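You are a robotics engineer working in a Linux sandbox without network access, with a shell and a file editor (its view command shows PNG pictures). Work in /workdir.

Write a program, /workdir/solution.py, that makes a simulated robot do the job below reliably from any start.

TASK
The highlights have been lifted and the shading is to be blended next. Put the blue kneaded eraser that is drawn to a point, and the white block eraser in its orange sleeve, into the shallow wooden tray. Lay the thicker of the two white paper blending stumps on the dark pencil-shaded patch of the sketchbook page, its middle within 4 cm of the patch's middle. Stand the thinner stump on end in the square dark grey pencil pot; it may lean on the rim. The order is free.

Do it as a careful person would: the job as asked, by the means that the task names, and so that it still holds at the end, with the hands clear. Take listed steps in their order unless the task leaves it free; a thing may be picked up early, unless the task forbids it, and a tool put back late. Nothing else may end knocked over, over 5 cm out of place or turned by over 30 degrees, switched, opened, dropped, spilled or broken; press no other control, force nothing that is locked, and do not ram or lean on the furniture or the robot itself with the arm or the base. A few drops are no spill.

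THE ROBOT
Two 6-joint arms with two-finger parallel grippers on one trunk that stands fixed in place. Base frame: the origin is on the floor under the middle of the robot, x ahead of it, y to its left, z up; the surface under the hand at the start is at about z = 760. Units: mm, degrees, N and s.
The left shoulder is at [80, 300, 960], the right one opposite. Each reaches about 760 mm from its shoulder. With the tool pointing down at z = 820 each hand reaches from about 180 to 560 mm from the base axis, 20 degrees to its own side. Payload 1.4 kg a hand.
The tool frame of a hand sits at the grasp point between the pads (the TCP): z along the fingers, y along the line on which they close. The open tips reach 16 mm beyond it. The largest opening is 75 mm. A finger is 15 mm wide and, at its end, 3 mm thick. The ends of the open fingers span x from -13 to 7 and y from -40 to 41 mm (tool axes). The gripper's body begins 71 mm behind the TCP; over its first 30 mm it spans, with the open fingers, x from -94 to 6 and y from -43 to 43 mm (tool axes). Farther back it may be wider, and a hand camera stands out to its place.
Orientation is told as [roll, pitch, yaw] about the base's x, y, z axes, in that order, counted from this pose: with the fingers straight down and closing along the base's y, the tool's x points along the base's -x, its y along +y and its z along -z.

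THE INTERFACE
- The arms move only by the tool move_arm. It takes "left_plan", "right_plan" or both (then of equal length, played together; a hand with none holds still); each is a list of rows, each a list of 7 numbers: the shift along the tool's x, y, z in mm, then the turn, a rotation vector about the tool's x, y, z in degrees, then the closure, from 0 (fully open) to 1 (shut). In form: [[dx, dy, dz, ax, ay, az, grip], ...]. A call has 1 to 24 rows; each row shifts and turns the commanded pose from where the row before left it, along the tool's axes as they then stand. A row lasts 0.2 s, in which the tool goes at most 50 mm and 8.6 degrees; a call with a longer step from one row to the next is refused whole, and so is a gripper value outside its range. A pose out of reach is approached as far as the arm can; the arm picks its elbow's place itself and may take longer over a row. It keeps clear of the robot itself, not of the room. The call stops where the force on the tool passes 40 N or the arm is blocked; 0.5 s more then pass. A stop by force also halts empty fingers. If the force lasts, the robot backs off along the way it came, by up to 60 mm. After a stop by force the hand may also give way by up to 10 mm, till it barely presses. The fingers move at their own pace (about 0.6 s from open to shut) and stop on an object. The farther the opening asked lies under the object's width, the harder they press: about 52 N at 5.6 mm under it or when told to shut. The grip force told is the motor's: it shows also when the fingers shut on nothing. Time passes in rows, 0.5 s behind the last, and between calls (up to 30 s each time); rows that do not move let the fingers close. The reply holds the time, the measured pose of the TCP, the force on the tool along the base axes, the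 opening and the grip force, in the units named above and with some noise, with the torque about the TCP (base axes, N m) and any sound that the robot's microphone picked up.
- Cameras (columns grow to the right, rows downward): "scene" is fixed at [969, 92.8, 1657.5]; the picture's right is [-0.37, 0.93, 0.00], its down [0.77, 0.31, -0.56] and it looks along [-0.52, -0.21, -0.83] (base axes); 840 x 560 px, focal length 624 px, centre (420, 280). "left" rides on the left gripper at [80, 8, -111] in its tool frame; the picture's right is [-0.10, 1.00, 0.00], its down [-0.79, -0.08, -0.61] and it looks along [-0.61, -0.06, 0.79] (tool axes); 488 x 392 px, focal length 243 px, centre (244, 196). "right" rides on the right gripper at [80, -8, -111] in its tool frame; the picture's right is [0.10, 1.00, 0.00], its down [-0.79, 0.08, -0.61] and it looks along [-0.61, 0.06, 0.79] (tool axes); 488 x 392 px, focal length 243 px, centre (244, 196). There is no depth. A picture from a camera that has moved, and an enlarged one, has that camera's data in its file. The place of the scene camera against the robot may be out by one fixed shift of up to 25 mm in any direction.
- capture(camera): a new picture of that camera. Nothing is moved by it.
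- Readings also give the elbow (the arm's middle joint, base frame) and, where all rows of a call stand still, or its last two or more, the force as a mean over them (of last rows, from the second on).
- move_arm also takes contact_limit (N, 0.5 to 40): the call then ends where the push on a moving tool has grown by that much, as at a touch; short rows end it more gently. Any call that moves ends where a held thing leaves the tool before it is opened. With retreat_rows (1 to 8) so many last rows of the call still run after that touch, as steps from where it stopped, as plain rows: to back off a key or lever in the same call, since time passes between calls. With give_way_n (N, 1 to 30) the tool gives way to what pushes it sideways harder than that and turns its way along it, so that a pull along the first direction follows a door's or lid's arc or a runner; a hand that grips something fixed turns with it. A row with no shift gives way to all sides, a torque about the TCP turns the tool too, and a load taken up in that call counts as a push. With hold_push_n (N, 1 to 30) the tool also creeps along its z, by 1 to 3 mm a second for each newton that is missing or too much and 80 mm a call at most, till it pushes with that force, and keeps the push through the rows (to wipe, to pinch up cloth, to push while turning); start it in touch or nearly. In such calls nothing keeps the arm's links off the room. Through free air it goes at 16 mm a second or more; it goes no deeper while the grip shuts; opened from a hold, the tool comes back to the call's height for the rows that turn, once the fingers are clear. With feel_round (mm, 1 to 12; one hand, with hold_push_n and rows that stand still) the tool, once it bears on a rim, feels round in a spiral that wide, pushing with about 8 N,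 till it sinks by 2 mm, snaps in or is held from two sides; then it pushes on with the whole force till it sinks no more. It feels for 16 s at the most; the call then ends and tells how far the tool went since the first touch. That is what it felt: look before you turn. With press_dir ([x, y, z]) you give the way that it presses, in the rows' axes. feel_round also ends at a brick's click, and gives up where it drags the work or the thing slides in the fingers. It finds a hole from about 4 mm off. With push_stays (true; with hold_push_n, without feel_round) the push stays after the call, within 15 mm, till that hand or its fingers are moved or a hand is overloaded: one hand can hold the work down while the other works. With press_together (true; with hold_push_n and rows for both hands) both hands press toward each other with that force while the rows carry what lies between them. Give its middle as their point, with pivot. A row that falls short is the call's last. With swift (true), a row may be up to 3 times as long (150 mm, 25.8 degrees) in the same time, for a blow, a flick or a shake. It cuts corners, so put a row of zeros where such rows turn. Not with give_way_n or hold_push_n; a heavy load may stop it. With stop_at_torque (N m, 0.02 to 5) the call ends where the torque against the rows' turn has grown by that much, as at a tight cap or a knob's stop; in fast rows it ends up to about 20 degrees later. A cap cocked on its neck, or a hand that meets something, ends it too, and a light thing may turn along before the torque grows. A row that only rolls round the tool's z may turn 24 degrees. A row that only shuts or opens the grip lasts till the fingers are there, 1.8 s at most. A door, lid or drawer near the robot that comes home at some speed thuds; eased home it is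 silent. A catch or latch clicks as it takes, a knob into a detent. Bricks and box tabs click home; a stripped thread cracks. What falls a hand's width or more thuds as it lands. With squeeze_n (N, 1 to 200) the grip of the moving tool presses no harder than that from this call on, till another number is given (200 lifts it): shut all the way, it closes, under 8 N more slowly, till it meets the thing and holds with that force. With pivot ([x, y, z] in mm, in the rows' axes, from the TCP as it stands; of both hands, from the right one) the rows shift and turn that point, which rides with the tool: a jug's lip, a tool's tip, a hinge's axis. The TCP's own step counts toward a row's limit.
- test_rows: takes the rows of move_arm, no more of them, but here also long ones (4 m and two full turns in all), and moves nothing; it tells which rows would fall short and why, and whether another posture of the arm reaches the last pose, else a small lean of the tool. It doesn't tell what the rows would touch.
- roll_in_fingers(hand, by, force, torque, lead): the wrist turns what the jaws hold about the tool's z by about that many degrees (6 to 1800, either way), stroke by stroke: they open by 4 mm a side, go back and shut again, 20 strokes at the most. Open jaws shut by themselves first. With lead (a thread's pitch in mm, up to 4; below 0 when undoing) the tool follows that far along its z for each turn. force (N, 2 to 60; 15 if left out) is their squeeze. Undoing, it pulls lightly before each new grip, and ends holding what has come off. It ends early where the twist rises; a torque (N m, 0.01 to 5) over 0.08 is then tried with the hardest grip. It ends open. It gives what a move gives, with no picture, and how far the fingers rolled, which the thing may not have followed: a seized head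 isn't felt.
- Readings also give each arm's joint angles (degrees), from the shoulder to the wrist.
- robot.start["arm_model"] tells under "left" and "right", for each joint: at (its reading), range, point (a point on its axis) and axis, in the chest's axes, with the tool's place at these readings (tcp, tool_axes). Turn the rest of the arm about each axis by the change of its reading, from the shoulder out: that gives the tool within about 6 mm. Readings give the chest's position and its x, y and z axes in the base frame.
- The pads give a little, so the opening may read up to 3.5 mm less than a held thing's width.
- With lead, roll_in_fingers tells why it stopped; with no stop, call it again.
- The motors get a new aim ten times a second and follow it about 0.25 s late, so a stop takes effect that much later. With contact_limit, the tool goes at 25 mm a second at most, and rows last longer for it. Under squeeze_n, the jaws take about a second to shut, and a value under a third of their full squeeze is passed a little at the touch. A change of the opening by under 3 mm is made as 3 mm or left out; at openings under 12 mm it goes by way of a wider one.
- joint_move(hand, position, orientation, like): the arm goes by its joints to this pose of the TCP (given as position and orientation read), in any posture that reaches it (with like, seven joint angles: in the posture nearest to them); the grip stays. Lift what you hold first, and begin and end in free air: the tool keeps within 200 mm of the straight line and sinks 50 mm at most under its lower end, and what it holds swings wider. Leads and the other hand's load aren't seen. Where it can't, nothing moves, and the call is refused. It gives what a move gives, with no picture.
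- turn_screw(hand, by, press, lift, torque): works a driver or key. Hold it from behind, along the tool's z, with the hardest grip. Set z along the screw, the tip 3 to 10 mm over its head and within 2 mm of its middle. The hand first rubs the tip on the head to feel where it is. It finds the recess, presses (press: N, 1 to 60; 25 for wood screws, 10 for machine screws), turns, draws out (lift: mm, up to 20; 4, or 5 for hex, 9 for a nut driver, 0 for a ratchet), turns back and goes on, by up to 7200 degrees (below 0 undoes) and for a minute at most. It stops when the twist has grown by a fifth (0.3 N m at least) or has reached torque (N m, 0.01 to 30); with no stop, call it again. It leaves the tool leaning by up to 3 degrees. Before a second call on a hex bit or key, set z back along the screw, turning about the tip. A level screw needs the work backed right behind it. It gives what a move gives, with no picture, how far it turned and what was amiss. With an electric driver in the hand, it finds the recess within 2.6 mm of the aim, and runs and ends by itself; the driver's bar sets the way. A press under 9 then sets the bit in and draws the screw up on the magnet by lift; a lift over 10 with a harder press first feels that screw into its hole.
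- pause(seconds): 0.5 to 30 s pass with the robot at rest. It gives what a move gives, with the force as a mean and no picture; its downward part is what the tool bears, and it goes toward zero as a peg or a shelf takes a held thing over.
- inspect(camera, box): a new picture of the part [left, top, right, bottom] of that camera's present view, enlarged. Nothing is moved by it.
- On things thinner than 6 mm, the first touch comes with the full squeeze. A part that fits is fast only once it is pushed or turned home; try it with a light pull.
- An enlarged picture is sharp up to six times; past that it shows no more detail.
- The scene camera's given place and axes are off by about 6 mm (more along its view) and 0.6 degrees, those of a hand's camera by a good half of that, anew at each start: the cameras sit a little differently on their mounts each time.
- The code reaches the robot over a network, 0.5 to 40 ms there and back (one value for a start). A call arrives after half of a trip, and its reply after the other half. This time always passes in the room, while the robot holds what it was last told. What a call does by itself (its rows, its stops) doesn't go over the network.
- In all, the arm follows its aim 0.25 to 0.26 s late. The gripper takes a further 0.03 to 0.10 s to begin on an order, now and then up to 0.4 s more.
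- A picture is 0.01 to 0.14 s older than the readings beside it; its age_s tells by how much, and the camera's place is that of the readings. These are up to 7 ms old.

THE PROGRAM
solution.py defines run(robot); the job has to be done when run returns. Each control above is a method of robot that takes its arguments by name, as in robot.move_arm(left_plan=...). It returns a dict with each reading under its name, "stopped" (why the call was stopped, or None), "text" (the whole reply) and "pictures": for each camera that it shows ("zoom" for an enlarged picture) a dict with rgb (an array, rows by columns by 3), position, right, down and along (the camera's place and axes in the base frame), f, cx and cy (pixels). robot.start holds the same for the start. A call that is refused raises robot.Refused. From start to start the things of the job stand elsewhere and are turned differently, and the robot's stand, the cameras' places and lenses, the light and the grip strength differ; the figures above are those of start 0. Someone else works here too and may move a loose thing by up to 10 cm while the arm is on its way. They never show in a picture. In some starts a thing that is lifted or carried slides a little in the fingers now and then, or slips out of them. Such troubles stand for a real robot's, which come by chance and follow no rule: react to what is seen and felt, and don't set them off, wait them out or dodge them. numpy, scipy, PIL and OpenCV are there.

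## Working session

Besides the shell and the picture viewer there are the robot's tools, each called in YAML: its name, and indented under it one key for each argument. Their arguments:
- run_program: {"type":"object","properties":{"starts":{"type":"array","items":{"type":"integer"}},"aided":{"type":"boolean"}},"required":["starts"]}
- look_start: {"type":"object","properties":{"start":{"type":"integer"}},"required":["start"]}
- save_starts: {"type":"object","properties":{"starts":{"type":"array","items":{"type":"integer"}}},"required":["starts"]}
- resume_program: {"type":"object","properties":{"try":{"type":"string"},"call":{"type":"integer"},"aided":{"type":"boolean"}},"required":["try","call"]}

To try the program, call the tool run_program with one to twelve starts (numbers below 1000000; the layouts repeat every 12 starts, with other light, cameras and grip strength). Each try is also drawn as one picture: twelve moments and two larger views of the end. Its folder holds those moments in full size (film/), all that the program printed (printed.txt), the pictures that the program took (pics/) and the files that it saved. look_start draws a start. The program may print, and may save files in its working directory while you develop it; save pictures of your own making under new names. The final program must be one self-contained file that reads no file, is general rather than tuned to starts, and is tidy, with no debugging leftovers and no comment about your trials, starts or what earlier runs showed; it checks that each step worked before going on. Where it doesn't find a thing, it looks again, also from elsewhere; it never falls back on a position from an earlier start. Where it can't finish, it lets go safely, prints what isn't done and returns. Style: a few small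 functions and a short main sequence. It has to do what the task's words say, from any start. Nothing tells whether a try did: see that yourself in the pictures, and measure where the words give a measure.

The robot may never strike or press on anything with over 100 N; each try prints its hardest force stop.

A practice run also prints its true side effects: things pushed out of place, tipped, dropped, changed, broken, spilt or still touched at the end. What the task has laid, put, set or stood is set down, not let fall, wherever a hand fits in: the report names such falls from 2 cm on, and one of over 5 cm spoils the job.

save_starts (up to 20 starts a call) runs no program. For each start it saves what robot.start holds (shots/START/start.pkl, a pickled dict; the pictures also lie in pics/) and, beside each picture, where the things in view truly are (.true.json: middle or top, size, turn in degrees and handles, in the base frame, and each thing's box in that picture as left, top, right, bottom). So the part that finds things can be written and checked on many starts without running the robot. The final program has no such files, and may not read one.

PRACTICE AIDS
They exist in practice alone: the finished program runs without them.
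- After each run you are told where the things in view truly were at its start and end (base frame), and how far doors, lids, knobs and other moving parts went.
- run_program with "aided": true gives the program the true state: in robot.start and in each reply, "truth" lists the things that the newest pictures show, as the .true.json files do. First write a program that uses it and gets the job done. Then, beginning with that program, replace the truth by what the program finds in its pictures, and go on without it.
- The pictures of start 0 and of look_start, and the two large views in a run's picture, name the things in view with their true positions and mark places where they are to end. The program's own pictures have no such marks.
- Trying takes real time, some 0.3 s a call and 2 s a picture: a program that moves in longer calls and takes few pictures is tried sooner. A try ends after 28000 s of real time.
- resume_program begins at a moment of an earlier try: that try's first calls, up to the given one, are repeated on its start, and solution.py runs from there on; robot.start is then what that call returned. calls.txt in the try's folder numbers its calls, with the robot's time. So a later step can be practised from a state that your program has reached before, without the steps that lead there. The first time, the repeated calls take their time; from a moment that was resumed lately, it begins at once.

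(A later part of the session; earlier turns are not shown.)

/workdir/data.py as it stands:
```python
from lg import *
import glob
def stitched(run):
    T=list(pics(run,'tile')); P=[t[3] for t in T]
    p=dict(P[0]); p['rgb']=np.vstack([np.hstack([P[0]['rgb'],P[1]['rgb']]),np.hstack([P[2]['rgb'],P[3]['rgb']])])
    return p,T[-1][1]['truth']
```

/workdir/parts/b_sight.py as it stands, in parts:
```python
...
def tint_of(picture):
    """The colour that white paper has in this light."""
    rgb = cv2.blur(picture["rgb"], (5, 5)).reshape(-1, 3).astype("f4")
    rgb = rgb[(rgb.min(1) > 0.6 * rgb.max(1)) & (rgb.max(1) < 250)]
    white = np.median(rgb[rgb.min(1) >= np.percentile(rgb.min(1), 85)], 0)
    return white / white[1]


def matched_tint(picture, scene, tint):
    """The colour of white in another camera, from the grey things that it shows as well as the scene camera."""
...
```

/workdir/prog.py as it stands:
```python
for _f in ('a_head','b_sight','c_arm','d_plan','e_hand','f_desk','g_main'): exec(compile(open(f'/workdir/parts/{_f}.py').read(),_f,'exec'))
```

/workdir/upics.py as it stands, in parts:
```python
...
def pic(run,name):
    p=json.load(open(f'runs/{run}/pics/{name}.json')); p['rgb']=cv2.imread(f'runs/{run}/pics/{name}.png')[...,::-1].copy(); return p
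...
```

run_program:
  starts: [2016,2017,2018,2019,2020,2021,2022,2023,2024,2025,2026,2027]

```text
start 2016: the program ran to its end; ended at 372 s after 260 calls; force stops 0; side effects: none; picture: runs/032_start2016/film.png
truly, at the start (base frame, mm): pointed kneaded eraser middle [384.0, -195.0, 772.0]; wooden tool tray middle [338.0, 7.0, 769.0], turned -3.0 degrees; white block eraser middle [468.0, 132.0, 766.0], turned -78.0 degrees; thick blending stump middle [460.0, -320.0, 771.0], turned -180.0 degrees; sketchbook middle [499.0, -314.0, 763.0], turned 179.0 degrees; thin blending stump middle [638.0, 151.0, 764.0], turned -36.0 degrees; pencil pot middle [717.0, 5.0, 809.0], turned 10.0 degrees; phone volume key middle [477.0, -238.0, 771.0], slid to -0.0 (shut 0.0, open 1.0); mobile phone middle [516.0, -199.0, 771.0], turned 179.0 degrees; thin paper sheet middle [555.0, -310.0, 765.0], its own corners [[709.0, -104.0, 764.0], [432.0, -85.0, 765.0], [401.0, -522.0, 765.0], [680.0, -514.0, 765.0]], 100% lying open; plain wooden pencil middle [724.0, -439.0, 763.0], turned 85.0 degrees; round kneaded eraser middle [779.0, -396.0, 769.0]; clear wrapper middle [783.0, -402.0, 761.0], its own corners [[802.0, -386.0, 760.0], [764.0, -377.0, 760.0], [765.0, -419.0, 761.0], [806.0, -423.0, 762.0]], 100% lying open; yellow pencil middle [680.0, -598.0, 764.0], turned -108.0 degrees; dark green pencil middle [701.0, -585.0, 764.0], turned -102.0 degrees; keyed ear cup middle [821.0, -222.0, 800.0], turned to 0.0 degrees (shut 0.0, open 95.0)
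truly, at the end (base frame, mm): pointed kneaded eraser middle [307.0, 20.0, 771.0]; wooden tool tray middle [339.0, 9.0, 769.0], turned -3.0 degrees; white block eraser middle [384.0, 21.0, 770.0], turned -34.0 degrees; thick blending stump middle [380.0, -206.0, 771.0], turned -89.0 degrees; sketchbook middle [499.0, -314.0, 763.0], turned 179.0 degrees; thin blending stump middle [683.0, 25.0, 827.0], turned -33.0 degrees; pencil pot middle [714.0, 7.0, 809.0], turned 13.0 degrees; pencil shaving middle [315.0, -473.0, 761.0], turned -180.0 degrees; sketchbook cover middle [482.0, -744.0, 763.0], turned to -0.0 degrees (shut 180.0, open 0.0)
truly, parts that move: phone volume key slides from 0 (shut) to 1 (open) mm: -0 at the start, -0 to -0 on the way, -0 at the end; keyed ear cup turns from 0 (shut) to 95 (open) degrees: 0 at the start, 0 to 0 on the way, 0 at the end; sketchbook cover turns from 180 (shut) to 0 (open) degrees: 0 at the start, 0 to 0 on the way, -0 at the end; plain ear cup turns from 0 (shut) to 95 (open) degrees: 0 at the start, 0 to 0 on the way, 0 at the end; phone power key slides from 0 (shut) to 1 (open) mm: -0 at the start, -0 to -0 on the way, -0 at the end
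The kneaded eraser is at the tray.
The block eraser is at the tray.
The thick stump is at the patch.
The thin stump is at the pot.

start 2017: the program ran to its end; ended at 295 s after 210 calls; force stops 0; side effects: none; picture: runs/032_start2017/film.png
truly, at the start (base frame, mm): pointed kneaded eraser middle [384.0, -195.0, 772.0]; wooden tool tray middle [387.0, 6.0, 769.0], turned -160.0 degrees; white block eraser middle [440.0, 185.0, 766.0], turned -153.0 degrees; thick blending stump middle [460.0, -320.0, 771.0], turned -180.0 degrees; sketchbook middle [499.0, -314.0, 763.0], turned 179.0 degrees; thin blending stump middle [420.0, 240.0, 764.0], turned 8.0 degrees; pencil pot middle [584.0, 50.0, 809.0], turned 125.0 degrees; phone volume key middle [477.0, -238.0, 771.0], slid to -0.0 (shut 0.0, open 1.0); mobile phone middle [516.0, -199.0, 771.0], turned 179.0 degrees; thin paper sheet middle [555.0, -310.0, 765.0], its own corners [[709.0, -104.0, 764.0], [432.0, -85.0, 765.0], [401.0, -522.0, 765.0], [680.0, -514.0, 765.0]], 100% lying open; plain wooden pencil middle [724.0, -439.0, 763.0], turned 85.0 degrees; white eraser chip middle [752.0, -166.0, 762.0], turned -180.0 degrees; round kneaded eraser middle [779.0, -396.0, 769.0]; clear wrapper middle [783.0, -402.0, 761.0], its own corners [[802.0, -386.0, 760.0], [764.0, -377.0, 760.0], [765.0, -419.0, 761.0], [806.0, -423.0, 762.0]], 100% lying open; yellow pencil middle [680.0, -598.0, 764.0], turned -108.0 degrees; headphones power key middle [811.0, -202.0, 831.0], slid to -0.0 (shut 0.0, open 1.0)
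truly, at the end (base frame, mm): pointed kneaded eraser middle [346.0, -2.0, 771.0]; wooden tool tray middle [386.0, 8.0, 769.0], turned -160.0 degrees; white block eraser middle [414.0, 22.0, 770.0], turned -160.0 degrees; thick blending stump middle [387.0, -210.0, 771.0], turned -97.0 degrees; sketchbook middle [499.0, -314.0, 763.0], turned 179.0 degrees; thin blending stump middle [578.0, 8.0, 826.0], turned -108.0 degrees; pencil pot middle [583.0, 43.0, 809.0], turned 125.0 degrees; pencil shaving middle [315.0, -473.0, 761.0], turned -180.0 degrees; sketchbook cover middle [482.0, -744.0, 763.0], turned to -0.0 degrees (shut 180.0, open 0.0)
truly, parts that move: phone volume key slides from 0 (shut) to 1 (open) mm: -0 at the start, -0 to -0 on the way, -0 at the end; headphones power key slides from 0 (shut) to 1 (open) mm: -0 at the start, -0 to -0 on the way, -0 at the end; sketchbook cover turns from 180 (shut) to 0 (open) degrees: 0 at the start, 0 to 0 on the way, -0 at the end; plain ear cup turns from 0 (shut) to 95 (open) degrees: 0 at the start, 0 to 0 on the way, 0 at the end; keyed ear cup turns from 0 (shut) to 95 (open) degrees: 0 at the start, 0 to 0 on the way, 0 at the end; phone power key slides from 0 (shut) to 1 (open) mm: -0 at the start, -0 to -0 on the way, -0 at the end
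The kneaded eraser is at the tray.
The block eraser is at the tray.
The thick stump is at the patch.
The thin stump is at the pot.

start 2018: the program ran to its end; ended at 312 s after 213 calls; force stops 0; side effects: none; picture: runs/032_start2018/film.png
truly, at the start (base frame, mm): pointed kneaded eraser middle [334.0, -195.0, 772.0]; wooden tool tray middle [361.0, 20.0, 769.0], turned 177.0 degrees; white block eraser middle [393.0, 166.0, 766.0], turned -122.0 degrees; thick blending stump middle [410.0, -320.0, 771.0], turned -180.0 degrees; sketchbook middle [449.0, -314.0, 763.0], turned 179.0 degrees; thin blending stump middle [525.0, 109.0, 764.0], turned 10.0 degrees; pencil pot middle [557.0, 22.0, 809.0], turned -121.0 degrees; phone volume key middle [427.0, -238.0, 771.0], slid to -0.0 (shut 0.0, open 1.0); phone power key middle [427.0, -210.0, 771.0], slid to -0.0 (shut 0.0, open 1.0); thin paper sheet middle [505.0, -310.0, 765.0], its own corners [[659.0, -104.0, 764.0], [382.0, -85.0, 765.0], [351.0, -522.0, 765.0], [630.0, -514.0, 765.0]], 100% lying open; mobile phone middle [466.0, -199.0, 771.0], turned 179.0 degrees; plain wooden pencil middle [674.0, -439.0, 763.0], turned 85.0 degrees; white eraser chip middle [702.0, -166.0, 762.0], turned -180.0 degrees; round kneaded eraser middle [729.0, -396.0, 769.0]; clear wrapper middle [733.0, -402.0, 761.0], its own corners [[752.0, -386.0, 760.0], [714.0, -377.0, 760.0], [715.0, -419.0, 761.0], [756.0, -423.0, 762.0]], 100% lying open; keyed ear cup middle [771.0, -222.0, 800.0], turned to 0.0 degrees (shut 0.0, open 95.0)
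truly, at the end (base frame, mm): pointed kneaded eraser middle [320.0, 28.0, 771.0]; wooden tool tray middle [360.0, 21.0, 769.0], turned 177.0 degrees; white block eraser middle [398.0, 14.0, 770.0], turned -171.0 degrees; thick blending stump middle [336.0, -201.0, 771.0], turned -98.0 degrees; sketchbook middle [449.0, -314.0, 763.0], turned 179.0 degrees; thin blending stump middle [530.0, 36.0, 817.0], turned 51.0 degrees; pencil pot middle [555.0, 23.0, 809.0], turned -122.0 degrees; sketchbook cover middle [432.0, -744.0, 763.0], turned to -0.0 degrees (shut 180.0, open 0.0)
truly, parts that move: phone volume key slides from 0 (shut) to 1 (open) mm: -0 at the start, -0 to -0 on the way, -0 at the end; phone power key slides from 0 (shut) to 1 (open) mm: -0 at the start, -0 to -0 on the way, -0 at the end; keyed ear cup turns from 0 (shut) to 95 (open) degrees: 0 at the start, 0 to 0 on the way, 0 at the end; sketchbook cover turns from 180 (shut) to 0 (open) degrees: 0 at the start, 0 to 0 on the way, -0 at the end; plain ear cup turns from 0 (shut) to 95 (open) degrees: 0 at the start, 0 to 0 on the way, 0 at the end; headphones power key slides from 0 (shut) to 1 (open) mm: -0 at the start, -0 to -0 on the way, -0 at the end
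The kneaded eraser is at the tray.
The block eraser is at the tray.
The thick stump is at the patch.
The thin stump is at the pot.

start 2019: the program ran to its end; ended at 312 s after 221 calls; force stops 0; side effects: none; picture: runs/032_start2019/film.png
truly, at the start (base frame, mm): pointed kneaded eraser middle [384.0, -145.0, 772.0]; wooden tool tray middle [370.0, 74.0, 769.0], turned -37.0 degrees; white block eraser middle [428.0, 275.0, 766.0], turned 58.0 degrees; thick blending stump middle [460.0, -270.0, 771.0], turned -180.0 degrees; sketchbook middle [499.0, -264.0, 763.0], turned 179.0 degrees; thin blending stump middle [519.0, 221.0, 764.0], turned -73.0 degrees; pencil pot middle [628.0, 69.0, 809.0], turned -22.0 degrees; phone volume key middle [477.0, -188.0, 771.0], slid to -0.0 (shut 0.0, open 1.0); thin paper sheet middle [555.0, -260.0, 765.0], its own corners [[709.0, -54.0, 764.0], [432.0, -35.0, 765.0], [401.0, -472.0, 765.0], [680.0, -464.0, 765.0]], 100% lying open; mobile phone middle [516.0, -149.0, 771.0], turned 179.0 degrees; plain wooden pencil middle [724.0, -389.0, 763.0], turned 85.0 degrees; yellow pencil middle [680.0, -548.0, 764.0], turned -108.0 degrees; dark green pencil middle [701.0, -535.0, 764.0], turned -102.0 degrees; round kneaded eraser middle [779.0, -346.0, 769.0]; clear wrapper middle [783.0, -352.0, 761.0], its own corners [[802.0, -336.0, 760.0], [764.0, -327.0, 760.0], [765.0, -369.0, 761.0], [806.0, -373.0, 762.0]], 100% lying open; sketchbook cover middle [482.0, -694.0, 763.0], turned to 0.0 degrees (shut 180.0, open 0.0)
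truly, at the end (base frame, mm): pointed kneaded eraser middle [332.0, 105.0, 771.0]; wooden tool tray middle [369.0, 74.0, 769.0], turned -36.0 degrees; white block eraser middle [394.0, 57.0, 770.0], turned -21.0 degrees; thick blending stump middle [381.0, -147.0, 771.0], turned -98.0 degrees; sketchbook middle [499.0, -264.0, 763.0], turned 179.0 degrees; thin blending stump middle [663.0, 83.0, 827.0], turned -153.0 degrees; pencil pot middle [628.0, 69.0, 809.0], turned -23.0 degrees; sketchbook cover middle [482.0, -694.0, 763.0], turned to -0.0 degrees (shut 180.0, open 0.0)
truly, parts that move: phone volume key slides from 0 (shut) to 1 (open) mm: -0 at the start, -0 to -0 on the way, -0 at the end; sketchbook cover turns from 180 (shut) to 0 (open) degrees: 0 at the start, 0 to 0 on the way, -0 at the end; plain ear cup turns from 0 (shut) to 95 (open) degrees: 0 at the start, 0 to 0 on the way, 0 at the end; phone power key slides from 0 (shut) to 1 (open) mm: -0 at the start, -0 to -0 on the way, -0 at the end; keyed ear cup turns from 0 (shut) to 95 (open) degrees: 0 at the start, 0 to 0 on the way, 0 at the end; headphones power key slides from 0 (shut) to 1 (open) mm: -0 at the start, -0 to -0 on the way, -0 at the end
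The kneaded eraser is at the tray.
The block eraser is at the tray.
The thick stump is at the patch.
The thin stump is at the pot.

start 2020: the program ran to its end; ended at 783 s after 431 calls; force stops 1, the hardest at 40 N; side effects: pencil pot was pushed out of place; pencil pot was dropped, not set down; picture: runs/032_start2020/film.png
truly, at the start (base frame, mm): pointed kneaded eraser middle [613.0, 102.0, 773.0]; wooden tool tray middle [462.0, -117.0, 769.0], turned 82.0 degrees; white block eraser middle [330.0, -84.0, 766.0], turned -16.0 degrees; thick blending stump middle [685.0, -25.0, 771.0], turned 178.0 degrees; sketchbook middle [724.0, -20.0, 763.0], turned 177.0 degrees; thin blending stump middle [223.0, -17.0, 764.0], turned 106.0 degrees; pencil pot middle [439.0, 175.0, 809.0], turned -91.0 degrees; plain ear cup middle [580.0, 299.0, 801.0], turned to 0.0 degrees (shut 0.0, open 95.0); folding headphones middle [618.0, 312.0, 784.0], turned -90.0 degrees; white eraser chip middle [616.0, 252.0, 762.0], turned -90.0 degrees; keyed ear cup middle [672.0, 321.0, 800.0], turned to 0.0 degrees (shut 0.0, open 95.0); sketchbook cover middle [693.0, -450.0, 755.0], turned to -2.0 degrees (shut 180.0, open 0.0); mobile phone middle [745.0, 94.0, 771.0], turned 177.0 degrees; eraser case lid middle [697.0, 580.0, 787.0], turned to -0.0 degrees (shut 0.0, open 120.0); eraser case middle [700.0, 580.0, 773.0], turned -90.0 degrees
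truly, at the end (base frame, mm): pointed kneaded eraser middle [611.0, 106.0, 772.0]; wooden tool tray middle [467.0, -114.0, 769.0], turned 81.0 degrees; white block eraser middle [476.0, -68.0, 770.0], turned -70.0 degrees; thick blending stump middle [633.0, 84.0, 771.0], turned -139.0 degrees; sketchbook middle [724.0, -20.0, 763.0], turned 177.0 degrees; thin blending stump middle [264.0, 278.0, 806.0], turned 35.0 degrees; pencil pot middle [264.0, 278.0, 809.0], turned -100.0 degrees
truly, parts that move: plain ear cup turns from 0 (shut) to 95 (open) degrees: 0 at the start, 0 to 0 on the way, 0 at the end; keyed ear cup turns from 0 (shut) to 95 (open) degrees: 0 at the start, 0 to 0 on the way, 0 at the end; sketchbook cover turns from 180 (shut) to 0 (open) degrees: -2 at the start, -2 to -2 on the way, -2 at the end; eraser case lid turns from 0 (shut) to 120 (open) degrees: -0 at the start, -0 to -0 on the way, -0 at the end; headphones power key slides from 0 (shut) to 1 (open) mm: -0 at the start, -0 to -0 on the way, -0 at the end; phone volume key slides from 0 (shut) to 1 (open) mm: -0 at the start, -0 to -0 on the way, -0 at the end; phone power key slides from 0 (shut) to 1 (open) mm: -0 at the start, -0 to -0 on the way, -0 at the end
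Setback with the kneaded eraser: the kneaded eraser is not where it was
Setback with the kneaded eraser: the kneaded eraser is not where it was
Setback with the kneaded eraser: the kneaded eraser is not where it was
Setback with the kneaded eraser: the kneaded eraser is nowhere to be seen
Setback with the kneaded eraser: the kneaded eraser is not where it was
Setback with the thick stump: the hand cannot set the thick stump down there
Setback with the thick stump: the hand cannot set the thick stump down there
Setback with the thick stump: a pose is out of reach
Setback with the kneaded eraser: neither hand can take the kneaded eraser there
Setback with the kneaded eraser: stopped in row 5 (left hand): the force on the tool passed its limit at 40 N (the readings are from after the stop); the commanded pose is now the measured one
Setback with the kneaded eraser: neither hand can take the kneaded eraser there
Setback with the kneaded eraser: the kneaded eraser is nowhere to be seen
Setback with the kneaded eraser: neither hand can take the kneaded eraser there
Setback with the thin stump: the thin stump is nowhere to be seen
Not done: the kneaded eraser is not at the tray.
The block eraser is at the tray.
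The thick stump is at the patch.
The thin stump is at the pot.

start 2021: the program ran to its end; ended at 298 s after 208 calls; force stops 0; side effects: none; picture: runs/032_start2021/film.png
truly, at the start (base frame, mm): pointed kneaded eraser middle [384.0, -145.0, 772.0]; wooden tool tray middle [420.0, 30.0, 769.0], turned -180.0 degrees; white block eraser middle [427.0, 144.0, 766.0], turned -76.0 degrees; thick blending stump middle [460.0, -270.0, 771.0], turned 180.0 degrees; sketchbook middle [499.0, -264.0, 763.0], turned 179.0 degrees; thin blending stump middle [519.0, 163.0, 764.0], turned 57.0 degrees; pencil pot middle [625.0, 118.0, 809.0], turned 105.0 degrees; phone volume key middle [477.0, -188.0, 771.0], slid to -0.0 (shut 0.0, open 1.0); thin paper sheet middle [555.0, -260.0, 765.0], its own corners [[709.0, -54.0, 764.0], [432.0, -35.0, 765.0], [401.0, -472.0, 765.0], [680.0, -464.0, 765.0]], 100% lying open; mobile phone middle [516.0, -149.0, 771.0], turned 179.0 degrees; plain wooden pencil middle [724.0, -389.0, 763.0], turned 85.0 degrees; yellow pencil middle [680.0, -548.0, 764.0], turned -108.0 degrees; dark green pencil middle [701.0, -535.0, 764.0], turned -102.0 degrees; sketchbook cover middle [482.0, -694.0, 763.0], turned to 0.0 degrees (shut 180.0, open 0.0); keyed ear cup middle [821.0, -172.0, 800.0], turned to 0.0 degrees (shut 0.0, open 95.0)
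truly, at the end (base frame, mm): pointed kneaded eraser middle [388.0, 31.0, 771.0]; wooden tool tray middle [422.0, 29.0, 769.0], turned 180.0 degrees; white block eraser middle [467.0, 26.0, 770.0], turned -136.0 degrees; thick blending stump middle [390.0, -158.0, 771.0], turned -100.0 degrees; sketchbook middle [499.0, -264.0, 763.0], turned 179.0 degrees; thin blending stump middle [607.0, 87.0, 826.0], turned 58.0 degrees; pencil pot middle [625.0, 118.0, 809.0], turned 105.0 degrees; sketchbook cover middle [482.0, -694.0, 763.0], turned to -0.0 degrees (shut 180.0, open 0.0)
truly, parts that move: phone volume key slides from 0 (shut) to 1 (open) mm: -0 at the start, -0 to -0 on the way, -0 at the end; sketchbook cover turns from 180 (shut) to 0 (open) degrees: 0 at the start, 0 to 0 on the way, -0 at the end; keyed ear cup turns from 0 (shut) to 95 (open) degrees: 0 at the start, 0 to 0 on the way, 0 at the end; plain ear cup turns from 0 (shut) to 95 (open) degrees: 0 at the start, 0 to 0 on the way, 0 at the end; phone power key slides from 0 (shut) to 1 (open) mm: -0 at the start, -0 to -0 on the way, -0 at the end
The kneaded eraser is at the tray.
The block eraser is at the tray.
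The thick stump is at the patch.
The thin stump is at the pot.

start 2022: the program ran to its end; ended at 307 s after 215 calls; force stops 0; side effects: none; picture: runs/032_start2022/film.png
truly, at the start (base frame, mm): pointed kneaded eraser middle [384.0, -145.0, 772.0]; wooden tool tray middle [404.0, 52.0, 769.0], turned 176.0 degrees; white block eraser middle [443.0, 251.0, 766.0], turned -96.0 degrees; thick blending stump middle [460.0, -270.0, 771.0], turned -180.0 degrees; sketchbook middle [499.0, -264.0, 763.0], turned 179.0 degrees; thin blending stump middle [530.0, 212.0, 764.0], turned -88.0 degrees; pencil pot middle [594.0, 79.0, 809.0], turned 168.0 degrees; phone volume key middle [477.0, -188.0, 771.0], slid to -0.0 (shut 0.0, open 1.0); thin paper sheet middle [555.0, -260.0, 765.0], its own corners [[709.0, -54.0, 764.0], [432.0, -35.0, 765.0], [401.0, -472.0, 765.0], [680.0, -464.0, 765.0]], 100% lying open; mobile phone middle [516.0, -149.0, 771.0], turned 179.0 degrees; plain wooden pencil middle [724.0, -389.0, 763.0], turned 85.0 degrees; yellow pencil middle [680.0, -548.0, 764.0], turned -108.0 degrees; dark green pencil middle [701.0, -535.0, 764.0], turned -102.0 degrees; round kneaded eraser middle [779.0, -346.0, 769.0]; clear wrapper middle [783.0, -352.0, 761.0], its own corners [[802.0, -336.0, 760.0], [764.0, -327.0, 760.0], [765.0, -369.0, 761.0], [806.0, -373.0, 762.0]], 100% lying open; sketchbook cover middle [482.0, -694.0, 763.0], turned to 0.0 degrees (shut 180.0, open 0.0)
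truly, at the end (base frame, mm): pointed kneaded eraser middle [361.0, 58.0, 771.0]; wooden tool tray middle [404.0, 52.0, 769.0], turned 176.0 degrees; white block eraser middle [442.0, 46.0, 770.0], turned -126.0 degrees; thick blending stump middle [381.0, -148.0, 771.0], turned -99.0 degrees; sketchbook middle [499.0, -264.0, 763.0], turned 179.0 degrees; thin blending stump middle [633.0, 107.0, 827.0], turned -150.0 degrees; pencil pot middle [601.0, 88.0, 809.0], turned 166.0 degrees; sketchbook cover middle [482.0, -694.0, 763.0], turned to -0.0 degrees (shut 180.0, open 0.0)
truly, parts that move: phone volume key slides from 0 (shut) to 1 (open) mm: -0 at the start, -0 to -0 on the way, -0 at the end; sketchbook cover turns from 180 (shut) to 0 (open) degrees: 0 at the start, 0 to 0 on the way, -0 at the end; plain ear cup turns from 0 (shut) to 95 (open) degrees: 0 at the start, 0 to 0 on the way, 0 at the end; keyed ear cup turns from 0 (shut) to 95 (open) degrees: 0 at the start, 0 to 0 on the way, 0 at the end; phone power key slides from 0 (shut) to 1 (open) mm: -0 at the start, -0 to -0 on the way, -0 at the end; headphones power key slides from 0 (shut) to 1 (open) mm: -0 at the start, -0 to -0 on the way, -0 at the end
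The kneaded eraser is at the tray.
The block eraser is at the tray.
The thick stump is at the patch.
The thin stump is at the pot.

start 2023: the program ran to its end; ended at 374 s after 257 calls; force stops 0; side effects: none; picture: runs/032_start2023/film.png
truly, at the start (base frame, mm): pointed kneaded eraser middle [384.0, -195.0, 772.0]; wooden tool tray middle [365.0, 71.0, 769.0], turned 13.0 degrees; white block eraser middle [483.0, 194.0, 766.0], turned -166.0 degrees; thick blending stump middle [460.0, -320.0, 771.0], turned -180.0 degrees; sketchbook middle [499.0, -314.0, 763.0], turned 179.0 degrees; thin blending stump middle [599.0, 174.0, 764.0], turned 132.0 degrees; pencil pot middle [626.0, 11.0, 809.0], turned -176.0 degrees; phone volume key middle [477.0, -238.0, 771.0], slid to -0.0 (shut 0.0, open 1.0); mobile phone middle [516.0, -199.0, 771.0], turned 179.0 degrees; thin paper sheet middle [555.0, -310.0, 765.0], its own corners [[709.0, -104.0, 764.0], [432.0, -85.0, 765.0], [401.0, -522.0, 765.0], [680.0, -514.0, 765.0]], 100% lying open; plain wooden pencil middle [724.0, -439.0, 763.0], turned 85.0 degrees; white eraser chip middle [752.0, -166.0, 762.0], turned -180.0 degrees; yellow pencil middle [680.0, -598.0, 764.0], turned -108.0 degrees; dark green pencil middle [701.0, -585.0, 764.0], turned -102.0 degrees; keyed ear cup middle [821.0, -222.0, 800.0], turned to 0.0 degrees (shut 0.0, open 95.0); plain ear cup middle [799.0, -130.0, 801.0], turned to 0.0 degrees (shut 0.0, open 95.0)
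truly, at the end (base frame, mm): pointed kneaded eraser middle [322.0, 64.0, 771.0]; wooden tool tray middle [365.0, 70.0, 769.0], turned 13.0 degrees; white block eraser middle [400.0, 82.0, 770.0], turned -166.0 degrees; thick blending stump middle [375.0, -185.0, 771.0], turned -95.0 degrees; sketchbook middle [499.0, -314.0, 763.0], turned 179.0 degrees; thin blending stump middle [595.0, 34.0, 826.0], turned 150.0 degrees; pencil pot middle [622.0, 13.0, 809.0], turned -172.0 degrees; sketchbook cover middle [482.0, -744.0, 763.0], turned to -0.0 degrees (shut 180.0, open 0.0)
truly, parts that move: phone volume key slides from 0 (shut) to 1 (open) mm: -0 at the start, -0 to -0 on the way, -0 at the end; keyed ear cup turns from 0 (shut) to 95 (open) degrees: 0 at the start, 0 to 0 on the way, 0 at the end; plain ear cup turns from 0 (shut) to 95 (open) degrees: 0 at the start, 0 to 0 on the way, 0 at the end; sketchbook cover turns from 180 (shut) to 0 (open) degrees: 0 at the start, 0 to 0 on the way, -0 at the end; headphones power key slides from 0 (shut) to 1 (open) mm: -0 at the start, -0 to -0 on the way, -0 at the end; phone power key slides from 0 (shut) to 1 (open) mm: -0 at the start, -0 to -0 on the way, -0 at the end
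The kneaded eraser is at the tray.
The block eraser is at the tray.
The thick stump is at the patch.
The thin stump is at the pot.

start 2024: the program ran to its end; ended at 364 s after 256 calls; force stops 0; side effects: none; picture: runs/032_start2024/film.png
truly, at the start (base frame, mm): pointed kneaded eraser middle [384.0, -145.0, 772.0]; wooden tool tray middle [355.0, 65.0, 769.0], turned 11.0 degrees; white block eraser middle [382.0, 234.0, 766.0], turned -79.0 degrees; thick blending stump middle [460.0, -270.0, 771.0], turned -180.0 degrees; sketchbook middle [499.0, -264.0, 763.0], turned 179.0 degrees; thin blending stump middle [572.0, 232.0, 764.0], turned -163.0 degrees; pencil pot middle [724.0, 71.0, 809.0], turned -84.0 degrees; phone volume key middle [477.0, -188.0, 771.0], slid to -0.0 (shut 0.0, open 1.0); thin paper sheet middle [555.0, -260.0, 765.0], its own corners [[709.0, -54.0, 764.0], [432.0, -35.0, 765.0], [401.0, -472.0, 765.0], [680.0, -464.0, 765.0]], 100% lying open; mobile phone middle [516.0, -149.0, 771.0], turned 179.0 degrees; plain wooden pencil middle [724.0, -389.0, 763.0], turned 85.0 degrees; yellow pencil middle [680.0, -548.0, 764.0], turned -108.0 degrees; dark green pencil middle [701.0, -535.0, 764.0], turned -102.0 degrees; round kneaded eraser middle [779.0, -346.0, 769.0]; clear wrapper middle [783.0, -352.0, 761.0], its own corners [[802.0, -336.0, 760.0], [764.0, -327.0, 760.0], [765.0, -369.0, 761.0], [806.0, -373.0, 762.0]], 100% lying open; white eraser chip middle [752.0, -116.0, 762.0], turned -180.0 degrees
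truly, at the end (base frame, mm): pointed kneaded eraser middle [312.0, 58.0, 771.0]; wooden tool tray middle [355.0, 64.0, 769.0], turned 11.0 degrees; white block eraser middle [388.0, 75.0, 770.0], turned -139.0 degrees; thick blending stump middle [383.0, -151.0, 771.0], turned -100.0 degrees; sketchbook middle [499.0, -264.0, 763.0], turned 179.0 degrees; thin blending stump middle [696.0, 94.0, 826.0], turned -38.0 degrees; pencil pot middle [724.0, 71.0, 809.0], turned -84.0 degrees; sketchbook cover middle [482.0, -694.0, 763.0], turned to -0.0 degrees (shut 180.0, open 0.0)
truly, parts that move: phone volume key slides from 0 (shut) to 1 (open) mm: -0 at the start, -0 to -0 on the way, -0 at the end; sketchbook cover turns from 180 (shut) to 0 (open) degrees: 0 at the start, 0 to 0 on the way, -0 at the end; plain ear cup turns from 0 (shut) to 95 (open) degrees: 0 at the start, 0 to 0 on the way, 0 at the end; keyed ear cup turns from 0 (shut) to 95 (open) degrees: 0 at the start, 0 to 0 on the way, 0 at the end; phone power key slides from 0 (shut) to 1 (open) mm: -0 at the start, -0 to -0 on the way, -0 at the end; headphones power key slides from 0 (shut) to 1 (open) mm: -0 at the start, -0 to -0 on the way, -0 at the end
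The kneaded eraser is at the tray.
The block eraser is at the tray.
The thick stump is at the patch.
The thin stump is at the pot.

start 2025: the program ran to its end; ended at 315 s after 204 calls; force stops 0; side effects: none; picture: runs/032_start2025/film.png
truly, at the start (base frame, mm): pointed kneaded eraser middle [536.0, -127.0, 772.0]; wooden tool tray middle [333.0, 16.0, 769.0], turned -13.0 degrees; white block eraser middle [415.0, 188.0, 766.0], turned 78.0 degrees; thick blending stump middle [417.0, -211.0, 771.0], turned 94.0 degrees; sketchbook middle [426.0, -249.0, 763.0], turned 93.0 degrees; thin blending stump middle [495.0, 172.0, 764.0], turned 120.0 degrees; pencil pot middle [688.0, 51.0, 809.0], turned -178.0 degrees; thin paper sheet middle [433.0, -306.0, 765.0], its own corners [[649.0, -444.0, 764.0], [649.0, -167.0, 765.0], [211.0, -167.0, 765.0], [239.0, -444.0, 765.0]], 100% lying open; mobile phone middle [542.0, -259.0, 771.0], turned 93.0 degrees; plain wooden pencil middle [674.0, -439.0, 763.0], turned 85.0 degrees; round kneaded eraser middle [729.0, -396.0, 769.0]; clear wrapper middle [733.0, -402.0, 761.0], its own corners [[752.0, -386.0, 760.0], [714.0, -377.0, 760.0], [715.0, -419.0, 761.0], [756.0, -423.0, 762.0]], 100% lying open; keyed ear cup middle [771.0, -222.0, 800.0], turned to 0.0 degrees (shut 0.0, open 95.0); yellow pencil middle [630.0, -598.0, 764.0], turned -108.0 degrees; dark green pencil middle [651.0, -585.0, 764.0], turned -102.0 degrees; plain ear cup middle [749.0, -130.0, 801.0], turned to 0.0 degrees (shut 0.0, open 95.0)
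truly, at the end (base frame, mm): pointed kneaded eraser middle [377.0, 11.0, 771.0]; wooden tool tray middle [335.0, 15.0, 769.0], turned -13.0 degrees; white block eraser middle [307.0, 24.0, 770.0], turned 78.0 degrees; thick blending stump middle [525.0, -118.0, 771.0], turned -4.0 degrees; sketchbook middle [426.0, -249.0, 763.0], turned 93.0 degrees; thin blending stump middle [718.0, 26.0, 827.0], turned 135.0 degrees; pencil pot middle [690.0, 50.0, 809.0], turned -177.0 degrees; thin paper sheet middle [434.0, -306.0, 765.0], its own corners [[650.0, -444.0, 764.0], [649.0, -167.0, 765.0], [211.0, -168.0, 765.0], [239.0, -445.0, 765.0]], 100% lying open
truly, parts that move: keyed ear cup turns from 0 (shut) to 95 (open) degrees: 0 at the start, 0 to 0 on the way, 0 at the end; plain ear cup turns from 0 (shut) to 95 (open) degrees: 0 at the start, 0 to 0 on the way, 0 at the end; phone power key slides from 0 (shut) to 1 (open) mm: -0 at the start, -0 to -0 on the way, -0 at the end; phone volume key slides from 0 (shut) to 1 (open) mm: -0 at the start, -0 to -0 on the way, -0 at the end; sketchbook cover turns from 180 (shut) to 0 (open) degrees: -2 at the start, -2 to -2 on the way, -2 at the end; headphones power key slides from 0 (shut) to 1 (open) mm: -0 at the start, -0 to -0 on the way, -0 at the end
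The kneaded eraser is at the tray.
The block eraser is at the tray.
The thick stump is at the patch.
The thin stump is at the pot.

start 2026: the program ran to its end; ended at 305 s after 208 calls; force stops 0; side effects: none; picture: runs/032_start2026/film.png
truly, at the start (base frame, mm): pointed kneaded eraser middle [384.0, -95.0, 772.0]; wooden tool tray middle [436.0, 92.0, 769.0], turned 1.0 degrees; white block eraser middle [392.0, 249.0, 766.0], turned 127.0 degrees; thick blending stump middle [460.0, -220.0, 771.0], turned -180.0 degrees; sketchbook middle [499.0, -214.0, 763.0], turned 179.0 degrees; thin blending stump middle [471.0, 248.0, 764.0], turned 66.0 degrees; pencil pot middle [683.0, 173.0, 809.0], turned -69.0 degrees; pencil shaving middle [315.0, -373.0, 761.0], turned -180.0 degrees; phone volume key middle [477.0, -138.0, 771.0], slid to -0.0 (shut 0.0, open 1.0); thin paper sheet middle [555.0, -210.0, 765.0], its own corners [[709.0, -4.0, 764.0], [432.0, 15.0, 765.0], [401.0, -422.0, 765.0], [680.0, -414.0, 765.0]], 100% lying open; mobile phone middle [516.0, -99.0, 771.0], turned 179.0 degrees; plain wooden pencil middle [724.0, -339.0, 763.0], turned 85.0 degrees; yellow pencil middle [680.0, -498.0, 764.0], turned -108.0 degrees; dark green pencil middle [701.0, -485.0, 764.0], turned -102.0 degrees; sketchbook cover middle [482.0, -644.0, 763.0], turned to 0.0 degrees (shut 180.0, open 0.0); round kneaded eraser middle [779.0, -296.0, 769.0]
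truly, at the end (base frame, mm): pointed kneaded eraser middle [394.0, 101.0, 771.0]; wooden tool tray middle [436.0, 91.0, 769.0], turned 0.0 degrees; white block eraser middle [468.0, 89.0, 770.0], turned 167.0 degrees; thick blending stump middle [385.0, -103.0, 771.0], turned -97.0 degrees; sketchbook middle [499.0, -214.0, 763.0], turned 179.0 degrees; thin blending stump middle [719.0, 158.0, 827.0], turned -19.0 degrees; pencil pot middle [685.0, 172.0, 809.0], turned -67.0 degrees; sketchbook cover middle [482.0, -644.0, 763.0], turned to -0.0 degrees (shut 180.0, open 0.0)
truly, parts that move: phone volume key slides from 0 (shut) to 1 (open) mm: -0 at the start, -0 to -0 on the way, -0 at the end; sketchbook cover turns from 180 (shut) to 0 (open) degrees: 0 at the start, 0 to 0 on the way, -0 at the end; plain ear cup turns from 0 (shut) to 95 (open) degrees: 0 at the start, 0 to 0 on the way, 0 at the end; headphones power key slides from 0 (shut) to 1 (open) mm: -0 at the start, -0 to -0 on the way, -0 at the end; keyed ear cup turns from 0 (shut) to 95 (open) degrees: 0 at the start, 0 to 0 on the way, 0 at the end; phone power key slides from 0 (shut) to 1 (open) mm: -0 at the start, -0 to -0 on the way, -0 at the end
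The kneaded eraser is at the tray.
The block eraser is at the tray.
The thick stump is at the patch.
The thin stump is at the pot.

start 2027: the program ran to its end; ended at 307 s after 209 calls; force stops 0; side effects: none; picture: runs/032_start2027/film.png
truly, at the start (base frame, mm): pointed kneaded eraser middle [334.0, -95.0, 772.0]; wooden tool tray middle [352.0, 100.0, 769.0], turned 168.0 degrees; white block eraser middle [322.0, 255.0, 766.0], turned -96.0 degrees; thick blending stump middle [410.0, -220.0, 771.0], turned -180.0 degrees; sketchbook middle [449.0, -214.0, 763.0], turned 179.0 degrees; thin blending stump middle [418.0, 259.0, 764.0], turned -67.0 degrees; pencil pot middle [705.0, 109.0, 809.0], turned -42.0 degrees; thin paper sheet middle [505.0, -210.0, 765.0], its own corners [[659.0, -4.0, 764.0], [382.0, 15.0, 765.0], [351.0, -422.0, 765.0], [630.0, -414.0, 765.0]], 100% lying open; phone volume key middle [427.0, -138.0, 771.0], slid to -0.0 (shut 0.0, open 1.0); phone power key middle [427.0, -110.0, 771.0], slid to -0.0 (shut 0.0, open 1.0); mobile phone middle [466.0, -99.0, 771.0], turned 179.0 degrees; plain wooden pencil middle [674.0, -339.0, 763.0], turned 85.0 degrees; yellow pencil middle [630.0, -498.0, 764.0], turned -108.0 degrees; dark green pencil middle [651.0, -485.0, 764.0], turned -102.0 degrees; round kneaded eraser middle [729.0, -296.0, 769.0]; clear wrapper middle [733.0, -302.0, 761.0], its own corners [[752.0, -286.0, 760.0], [714.0, -277.0, 760.0], [715.0, -319.0, 761.0], [756.0, -323.0, 762.0]], 100% lying open
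truly, at the end (base frame, mm): pointed kneaded eraser middle [305.0, 104.0, 771.0]; wooden tool tray middle [352.0, 98.0, 769.0], turned 168.0 degrees; white block eraser middle [389.0, 88.0, 770.0], turned -178.0 degrees; thick blending stump middle [327.0, -106.0, 771.0], turned -95.0 degrees; sketchbook middle [449.0, -214.0, 763.0], turned 179.0 degrees; thin blending stump middle [743.0, 111.0, 827.0], turned 5.0 degrees; pencil pot middle [705.0, 109.0, 809.0], turned -42.0 degrees; sketchbook cover middle [432.0, -644.0, 763.0], turned to -0.0 degrees (shut 180.0, open 0.0)
truly, parts that move: phone volume key slides from 0 (shut) to 1 (open) mm: -0 at the start, -0 to -0 on the way, -0 at the end; phone power key slides from 0 (shut) to 1 (open) mm: -0 at the start, -0 to -0 on the way, -0 at the end; sketchbook cover turns from 180 (shut) to 0 (open) degrees: 0 at the start, 0 to 0 on the way, -0 at the end; headphones power key slides from 0 (shut) to 1 (open) mm: -0 at the start, -0 to -0 on the way, -0 at the end; plain ear cup turns from 0 (shut) to 95 (open) degrees: 0 at the start, 0 to 0 on the way, 0 at the end; keyed ear cup turns from 0 (shut) to 95 (open) degrees: 0 at the start, 0 to 0 on the way, 0 at the end
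The kneaded eraser is at the tray.
The block eraser is at the tray.
The thick stump is at the patch.
The thin stump is at the pot.
```

View /workdir/runs/032_start2020/film.png

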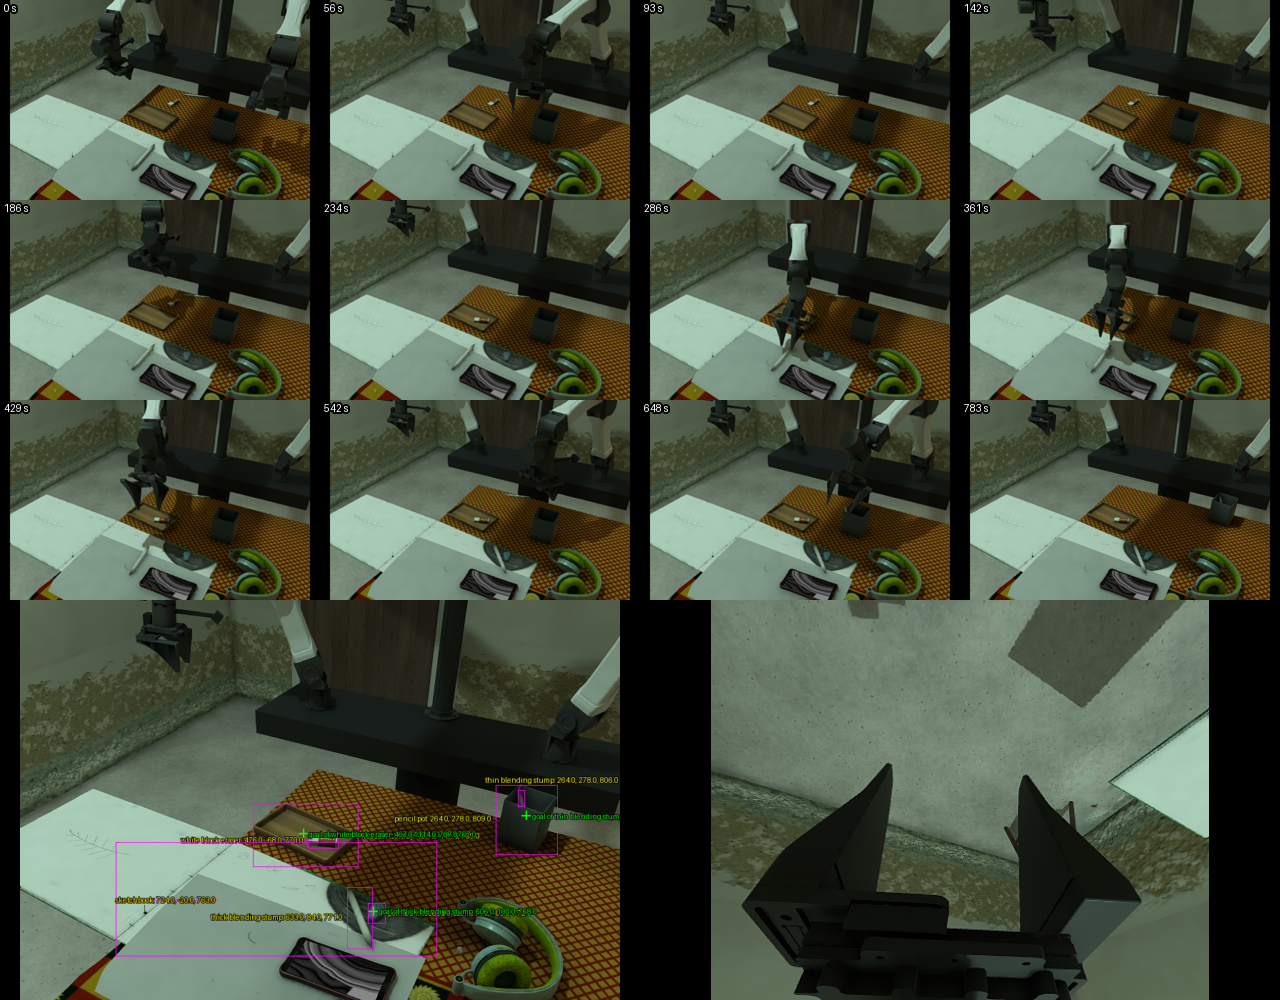

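```bash
cd /workdir; cat upics.py; ls runs/032_start2020; ls runs/032_start2020/pics | head -100 | tr '\n' ' '; head -40 runs/032_start2020/calls.txt | cut -c1-200
```

```text
from data import *
from prog import *
import json
def pic(run,name):
    p=json.load(open(f'runs/{run}/pics/{name}.json')); p['rgb']=cv2.imread(f'runs/{run}/pics/{name}.png')[...,::-1].copy(); return p
def over(run,first):
    R=[pic(run,f'{first+k:03d}_zoom') for k in range(4)]
    return dict(R[0],rgb=np.vstack([np.hstack([R[0]['rgb'],R[1]['rgb']]),np.hstack([R[2]['rgb'],R[3]['rgb']])]))
def crop(p,c,r=100,s=2):
    u=np.clip(project(p,np.array(c,float)).astype(int),r,np.array(p['rgb'].shape[1::-1])-r)
    return cv2.resize(p['rgb'][u[1]-r:u[1]+r,u[0]-r:u[0]+r],None,fx=s,fy=s)
calls.txt
film
film.png
pics
printed.txt
solution.py
000_left.json 000_left.png 000_right.json 000_right.png 000_scene.json 000_scene.png 004_zoom.json 004_zoom.png 005_zoom.json 005_zoom.png 006_zoom.json 006_zoom.png 007_zoom.json 007_zoom.png 011_left.json 011_left.png 015_zoom.json 015_zoom.png 016_zoom.json 016_zoom.png 017_zoom.json 017_zoom.png 018_zoom.json 018_zoom.png 022_left.json 022_left.png 026_zoom.json 026_zoom.png 027_zoom.json 027_zoom.png 028_zoom.json 028_zoom.png 029_zoom.json 029_zoom.png 033_left.json 033_left.png 037_zoom.json 037_zoom.png 038_zoom.json 038_zoom.png 039_zoom.json 039_zoom.png 040_zoom.json 040_zoom.png 043_left.json 043_left.png 045_left.json 045_left.png 047_left.json 047_left.png 052_right.json 052_right.png 055_right.json 055_right.png 057_right.json 057_right.png 061_zoom.json 061_zoom.png 062_zoom.json 062_zoom.png 063_zoom.json 063_zoom.png 064_zoom.json 064_zoom.png 068_left.json 068_left.png 071_zoom.json 071_zoom.png 072_zoom.json 072_zoom.png 074_zoom.json 074_zoom.png 075_zoom.json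 075_zoom.png 079_right.json 079_right.png 083_right.json 083_right.png 086_right.json 086_right.png 090_right.json 090_right.png 105_right.json 105_right.png 123_zoom.json 123_zoom.png 124_zoom.json 124_zoom.png 125_zoom.json 125_zoom.png 126_zoom.json 126_zoom.png 130_right.json 130_right.png 132_right.json 132_right.png 137_right.json 137_right.png 140_right.json 140_right.png 1 4.6 s move_arm
2 9.1 s move_arm
3 9.1 s inspect
4 9.2 s inspect
5 9.2 s inspect
6 9.3 s inspect
7 29.2 s move_arm
8 30.3 s move_arm
9 30.3 s capture
10 36.2 s move_arm
11 37.4 s move_arm
12 37.4 s inspect
13 37.4 s inspect
14 37.5 s inspect
15 37.5 s inspect
16 56.5 s move_arm
17 57.8 s move_arm
18 57.9 s capture
19 63.8 s move_arm
20 65.2 s move_arm
21 65.2 s inspect
22 65.2 s inspect
23 65.3 s inspect
24 65.3 s inspect
25 86.2 s move_arm
26 87.4 s move_arm
27 87.4 s capture
28 93.4 s move_arm
29 94.5 s move_arm
30 94.5 s inspect
31 94.6 s inspect
32 94.6 s inspect
33 94.7 s inspect
34 113.9 s move_arm
35 113.9 s capture
36 116.6 s move_arm
37 116.6 s capture
38 119.3 s move_arm
39 119.3 s capture
40 124.8 s move_arm
```

```bash
cd /workdir; cat vis.py | head -60; cat > /tmp/a.py <<'E'
from upics import *
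r='032_start2020'
ims=[pic(r,n)['rgb'] for n in ('000_left','011_left','022_left','033_left')]
sc=pic(r,'000_scene'); t=tint_of(sc); print(t, matched_tint(pic(r,'000_left'),sc,t), matched_tint(pic(r,'000_right'),sc,t))
im=np.vstack([np.hstack(ims[:2]),np.hstack(ims[2:])])
cv2.imwrite('v/a.png',cv2.resize(im[...,::-1],None,fx=1.3,fy=1.3))
E
python -c "import sys; sys.path.insert(0,'.'); exec(open('/tmp/a.py').read())"
```

```text
import numpy as np, cv2, json, pickle
from PIL import Image
def axes(p): return np.array([p['right'],p['down'],p['along']],float)
def project(p,X):
    c=(np.asarray(X,float)-p['position'])@axes(p).T
    return c[...,:2]/c[...,2:]*p['f']+[p['cx'],p['cy']]
def back(p,uv,z):
    uv=np.asarray(uv,float)
    d=np.concatenate([(uv-[p['cx'],p['cy']])/p['f'],np.ones(uv.shape[:-1]+(1,))],-1)@axes(p)
    return p['position']+d*((z-p['position'][2])/d[...,2:])
def top(p,x0,x1,y0,y1,z,res=1.0):
    X,Y=np.meshgrid(np.arange(x0,x1,res),np.arange(y0,y1,res),indexing='ij')
    P=np.stack([X,Y,np.full_like(X,z)],-1)
    uv=project(p,P).astype(np.float32)-0.5
    ok=((P-p['position'])@np.array(p['along']))>1
    uv[~ok]=-10
    return cv2.remap(p['rgb'],uv[...,0],uv[...,1],cv2.INTER_LINEAR)
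def load(path):
    p=json.load(open(path+'.json')); p={k:(np.array(v) if isinstance(v,list) else v) for k,v in p.items()}
    p['rgb']=np.array(Image.open(path+'.png').convert('RGB')); return p
def sheet(ims,cols,path,scale=1):
    h=max(i.shape[0] for i in ims); w=max(i.shape[1] for i in ims)
    rows=(len(ims)+cols-1)//cols
    W=np.zeros((h*rows,w*cols,3),np.uint8)
    for k,i in enumerate(ims):
        if i.ndim==2: i=np.dstack([i]*3)
        W[h*(k//cols):h*(k//cols)+i.shape[0],w*(k%cols):w*(k%cols)+i.shape[1]]=np.clip(i,0,255)
    if scale!=1: W=cv2.resize(W,None,fx=scale,fy=scale,interpolation=cv2.INTER_AREA if scale<1 else cv2.INTER_CUBIC)
    Image.fromarray(W).save(path)
[0.8324873  1.         0.89847714] [0.90538375 1.         0.99880673] [0.85290363 1.         0.89929951]
```

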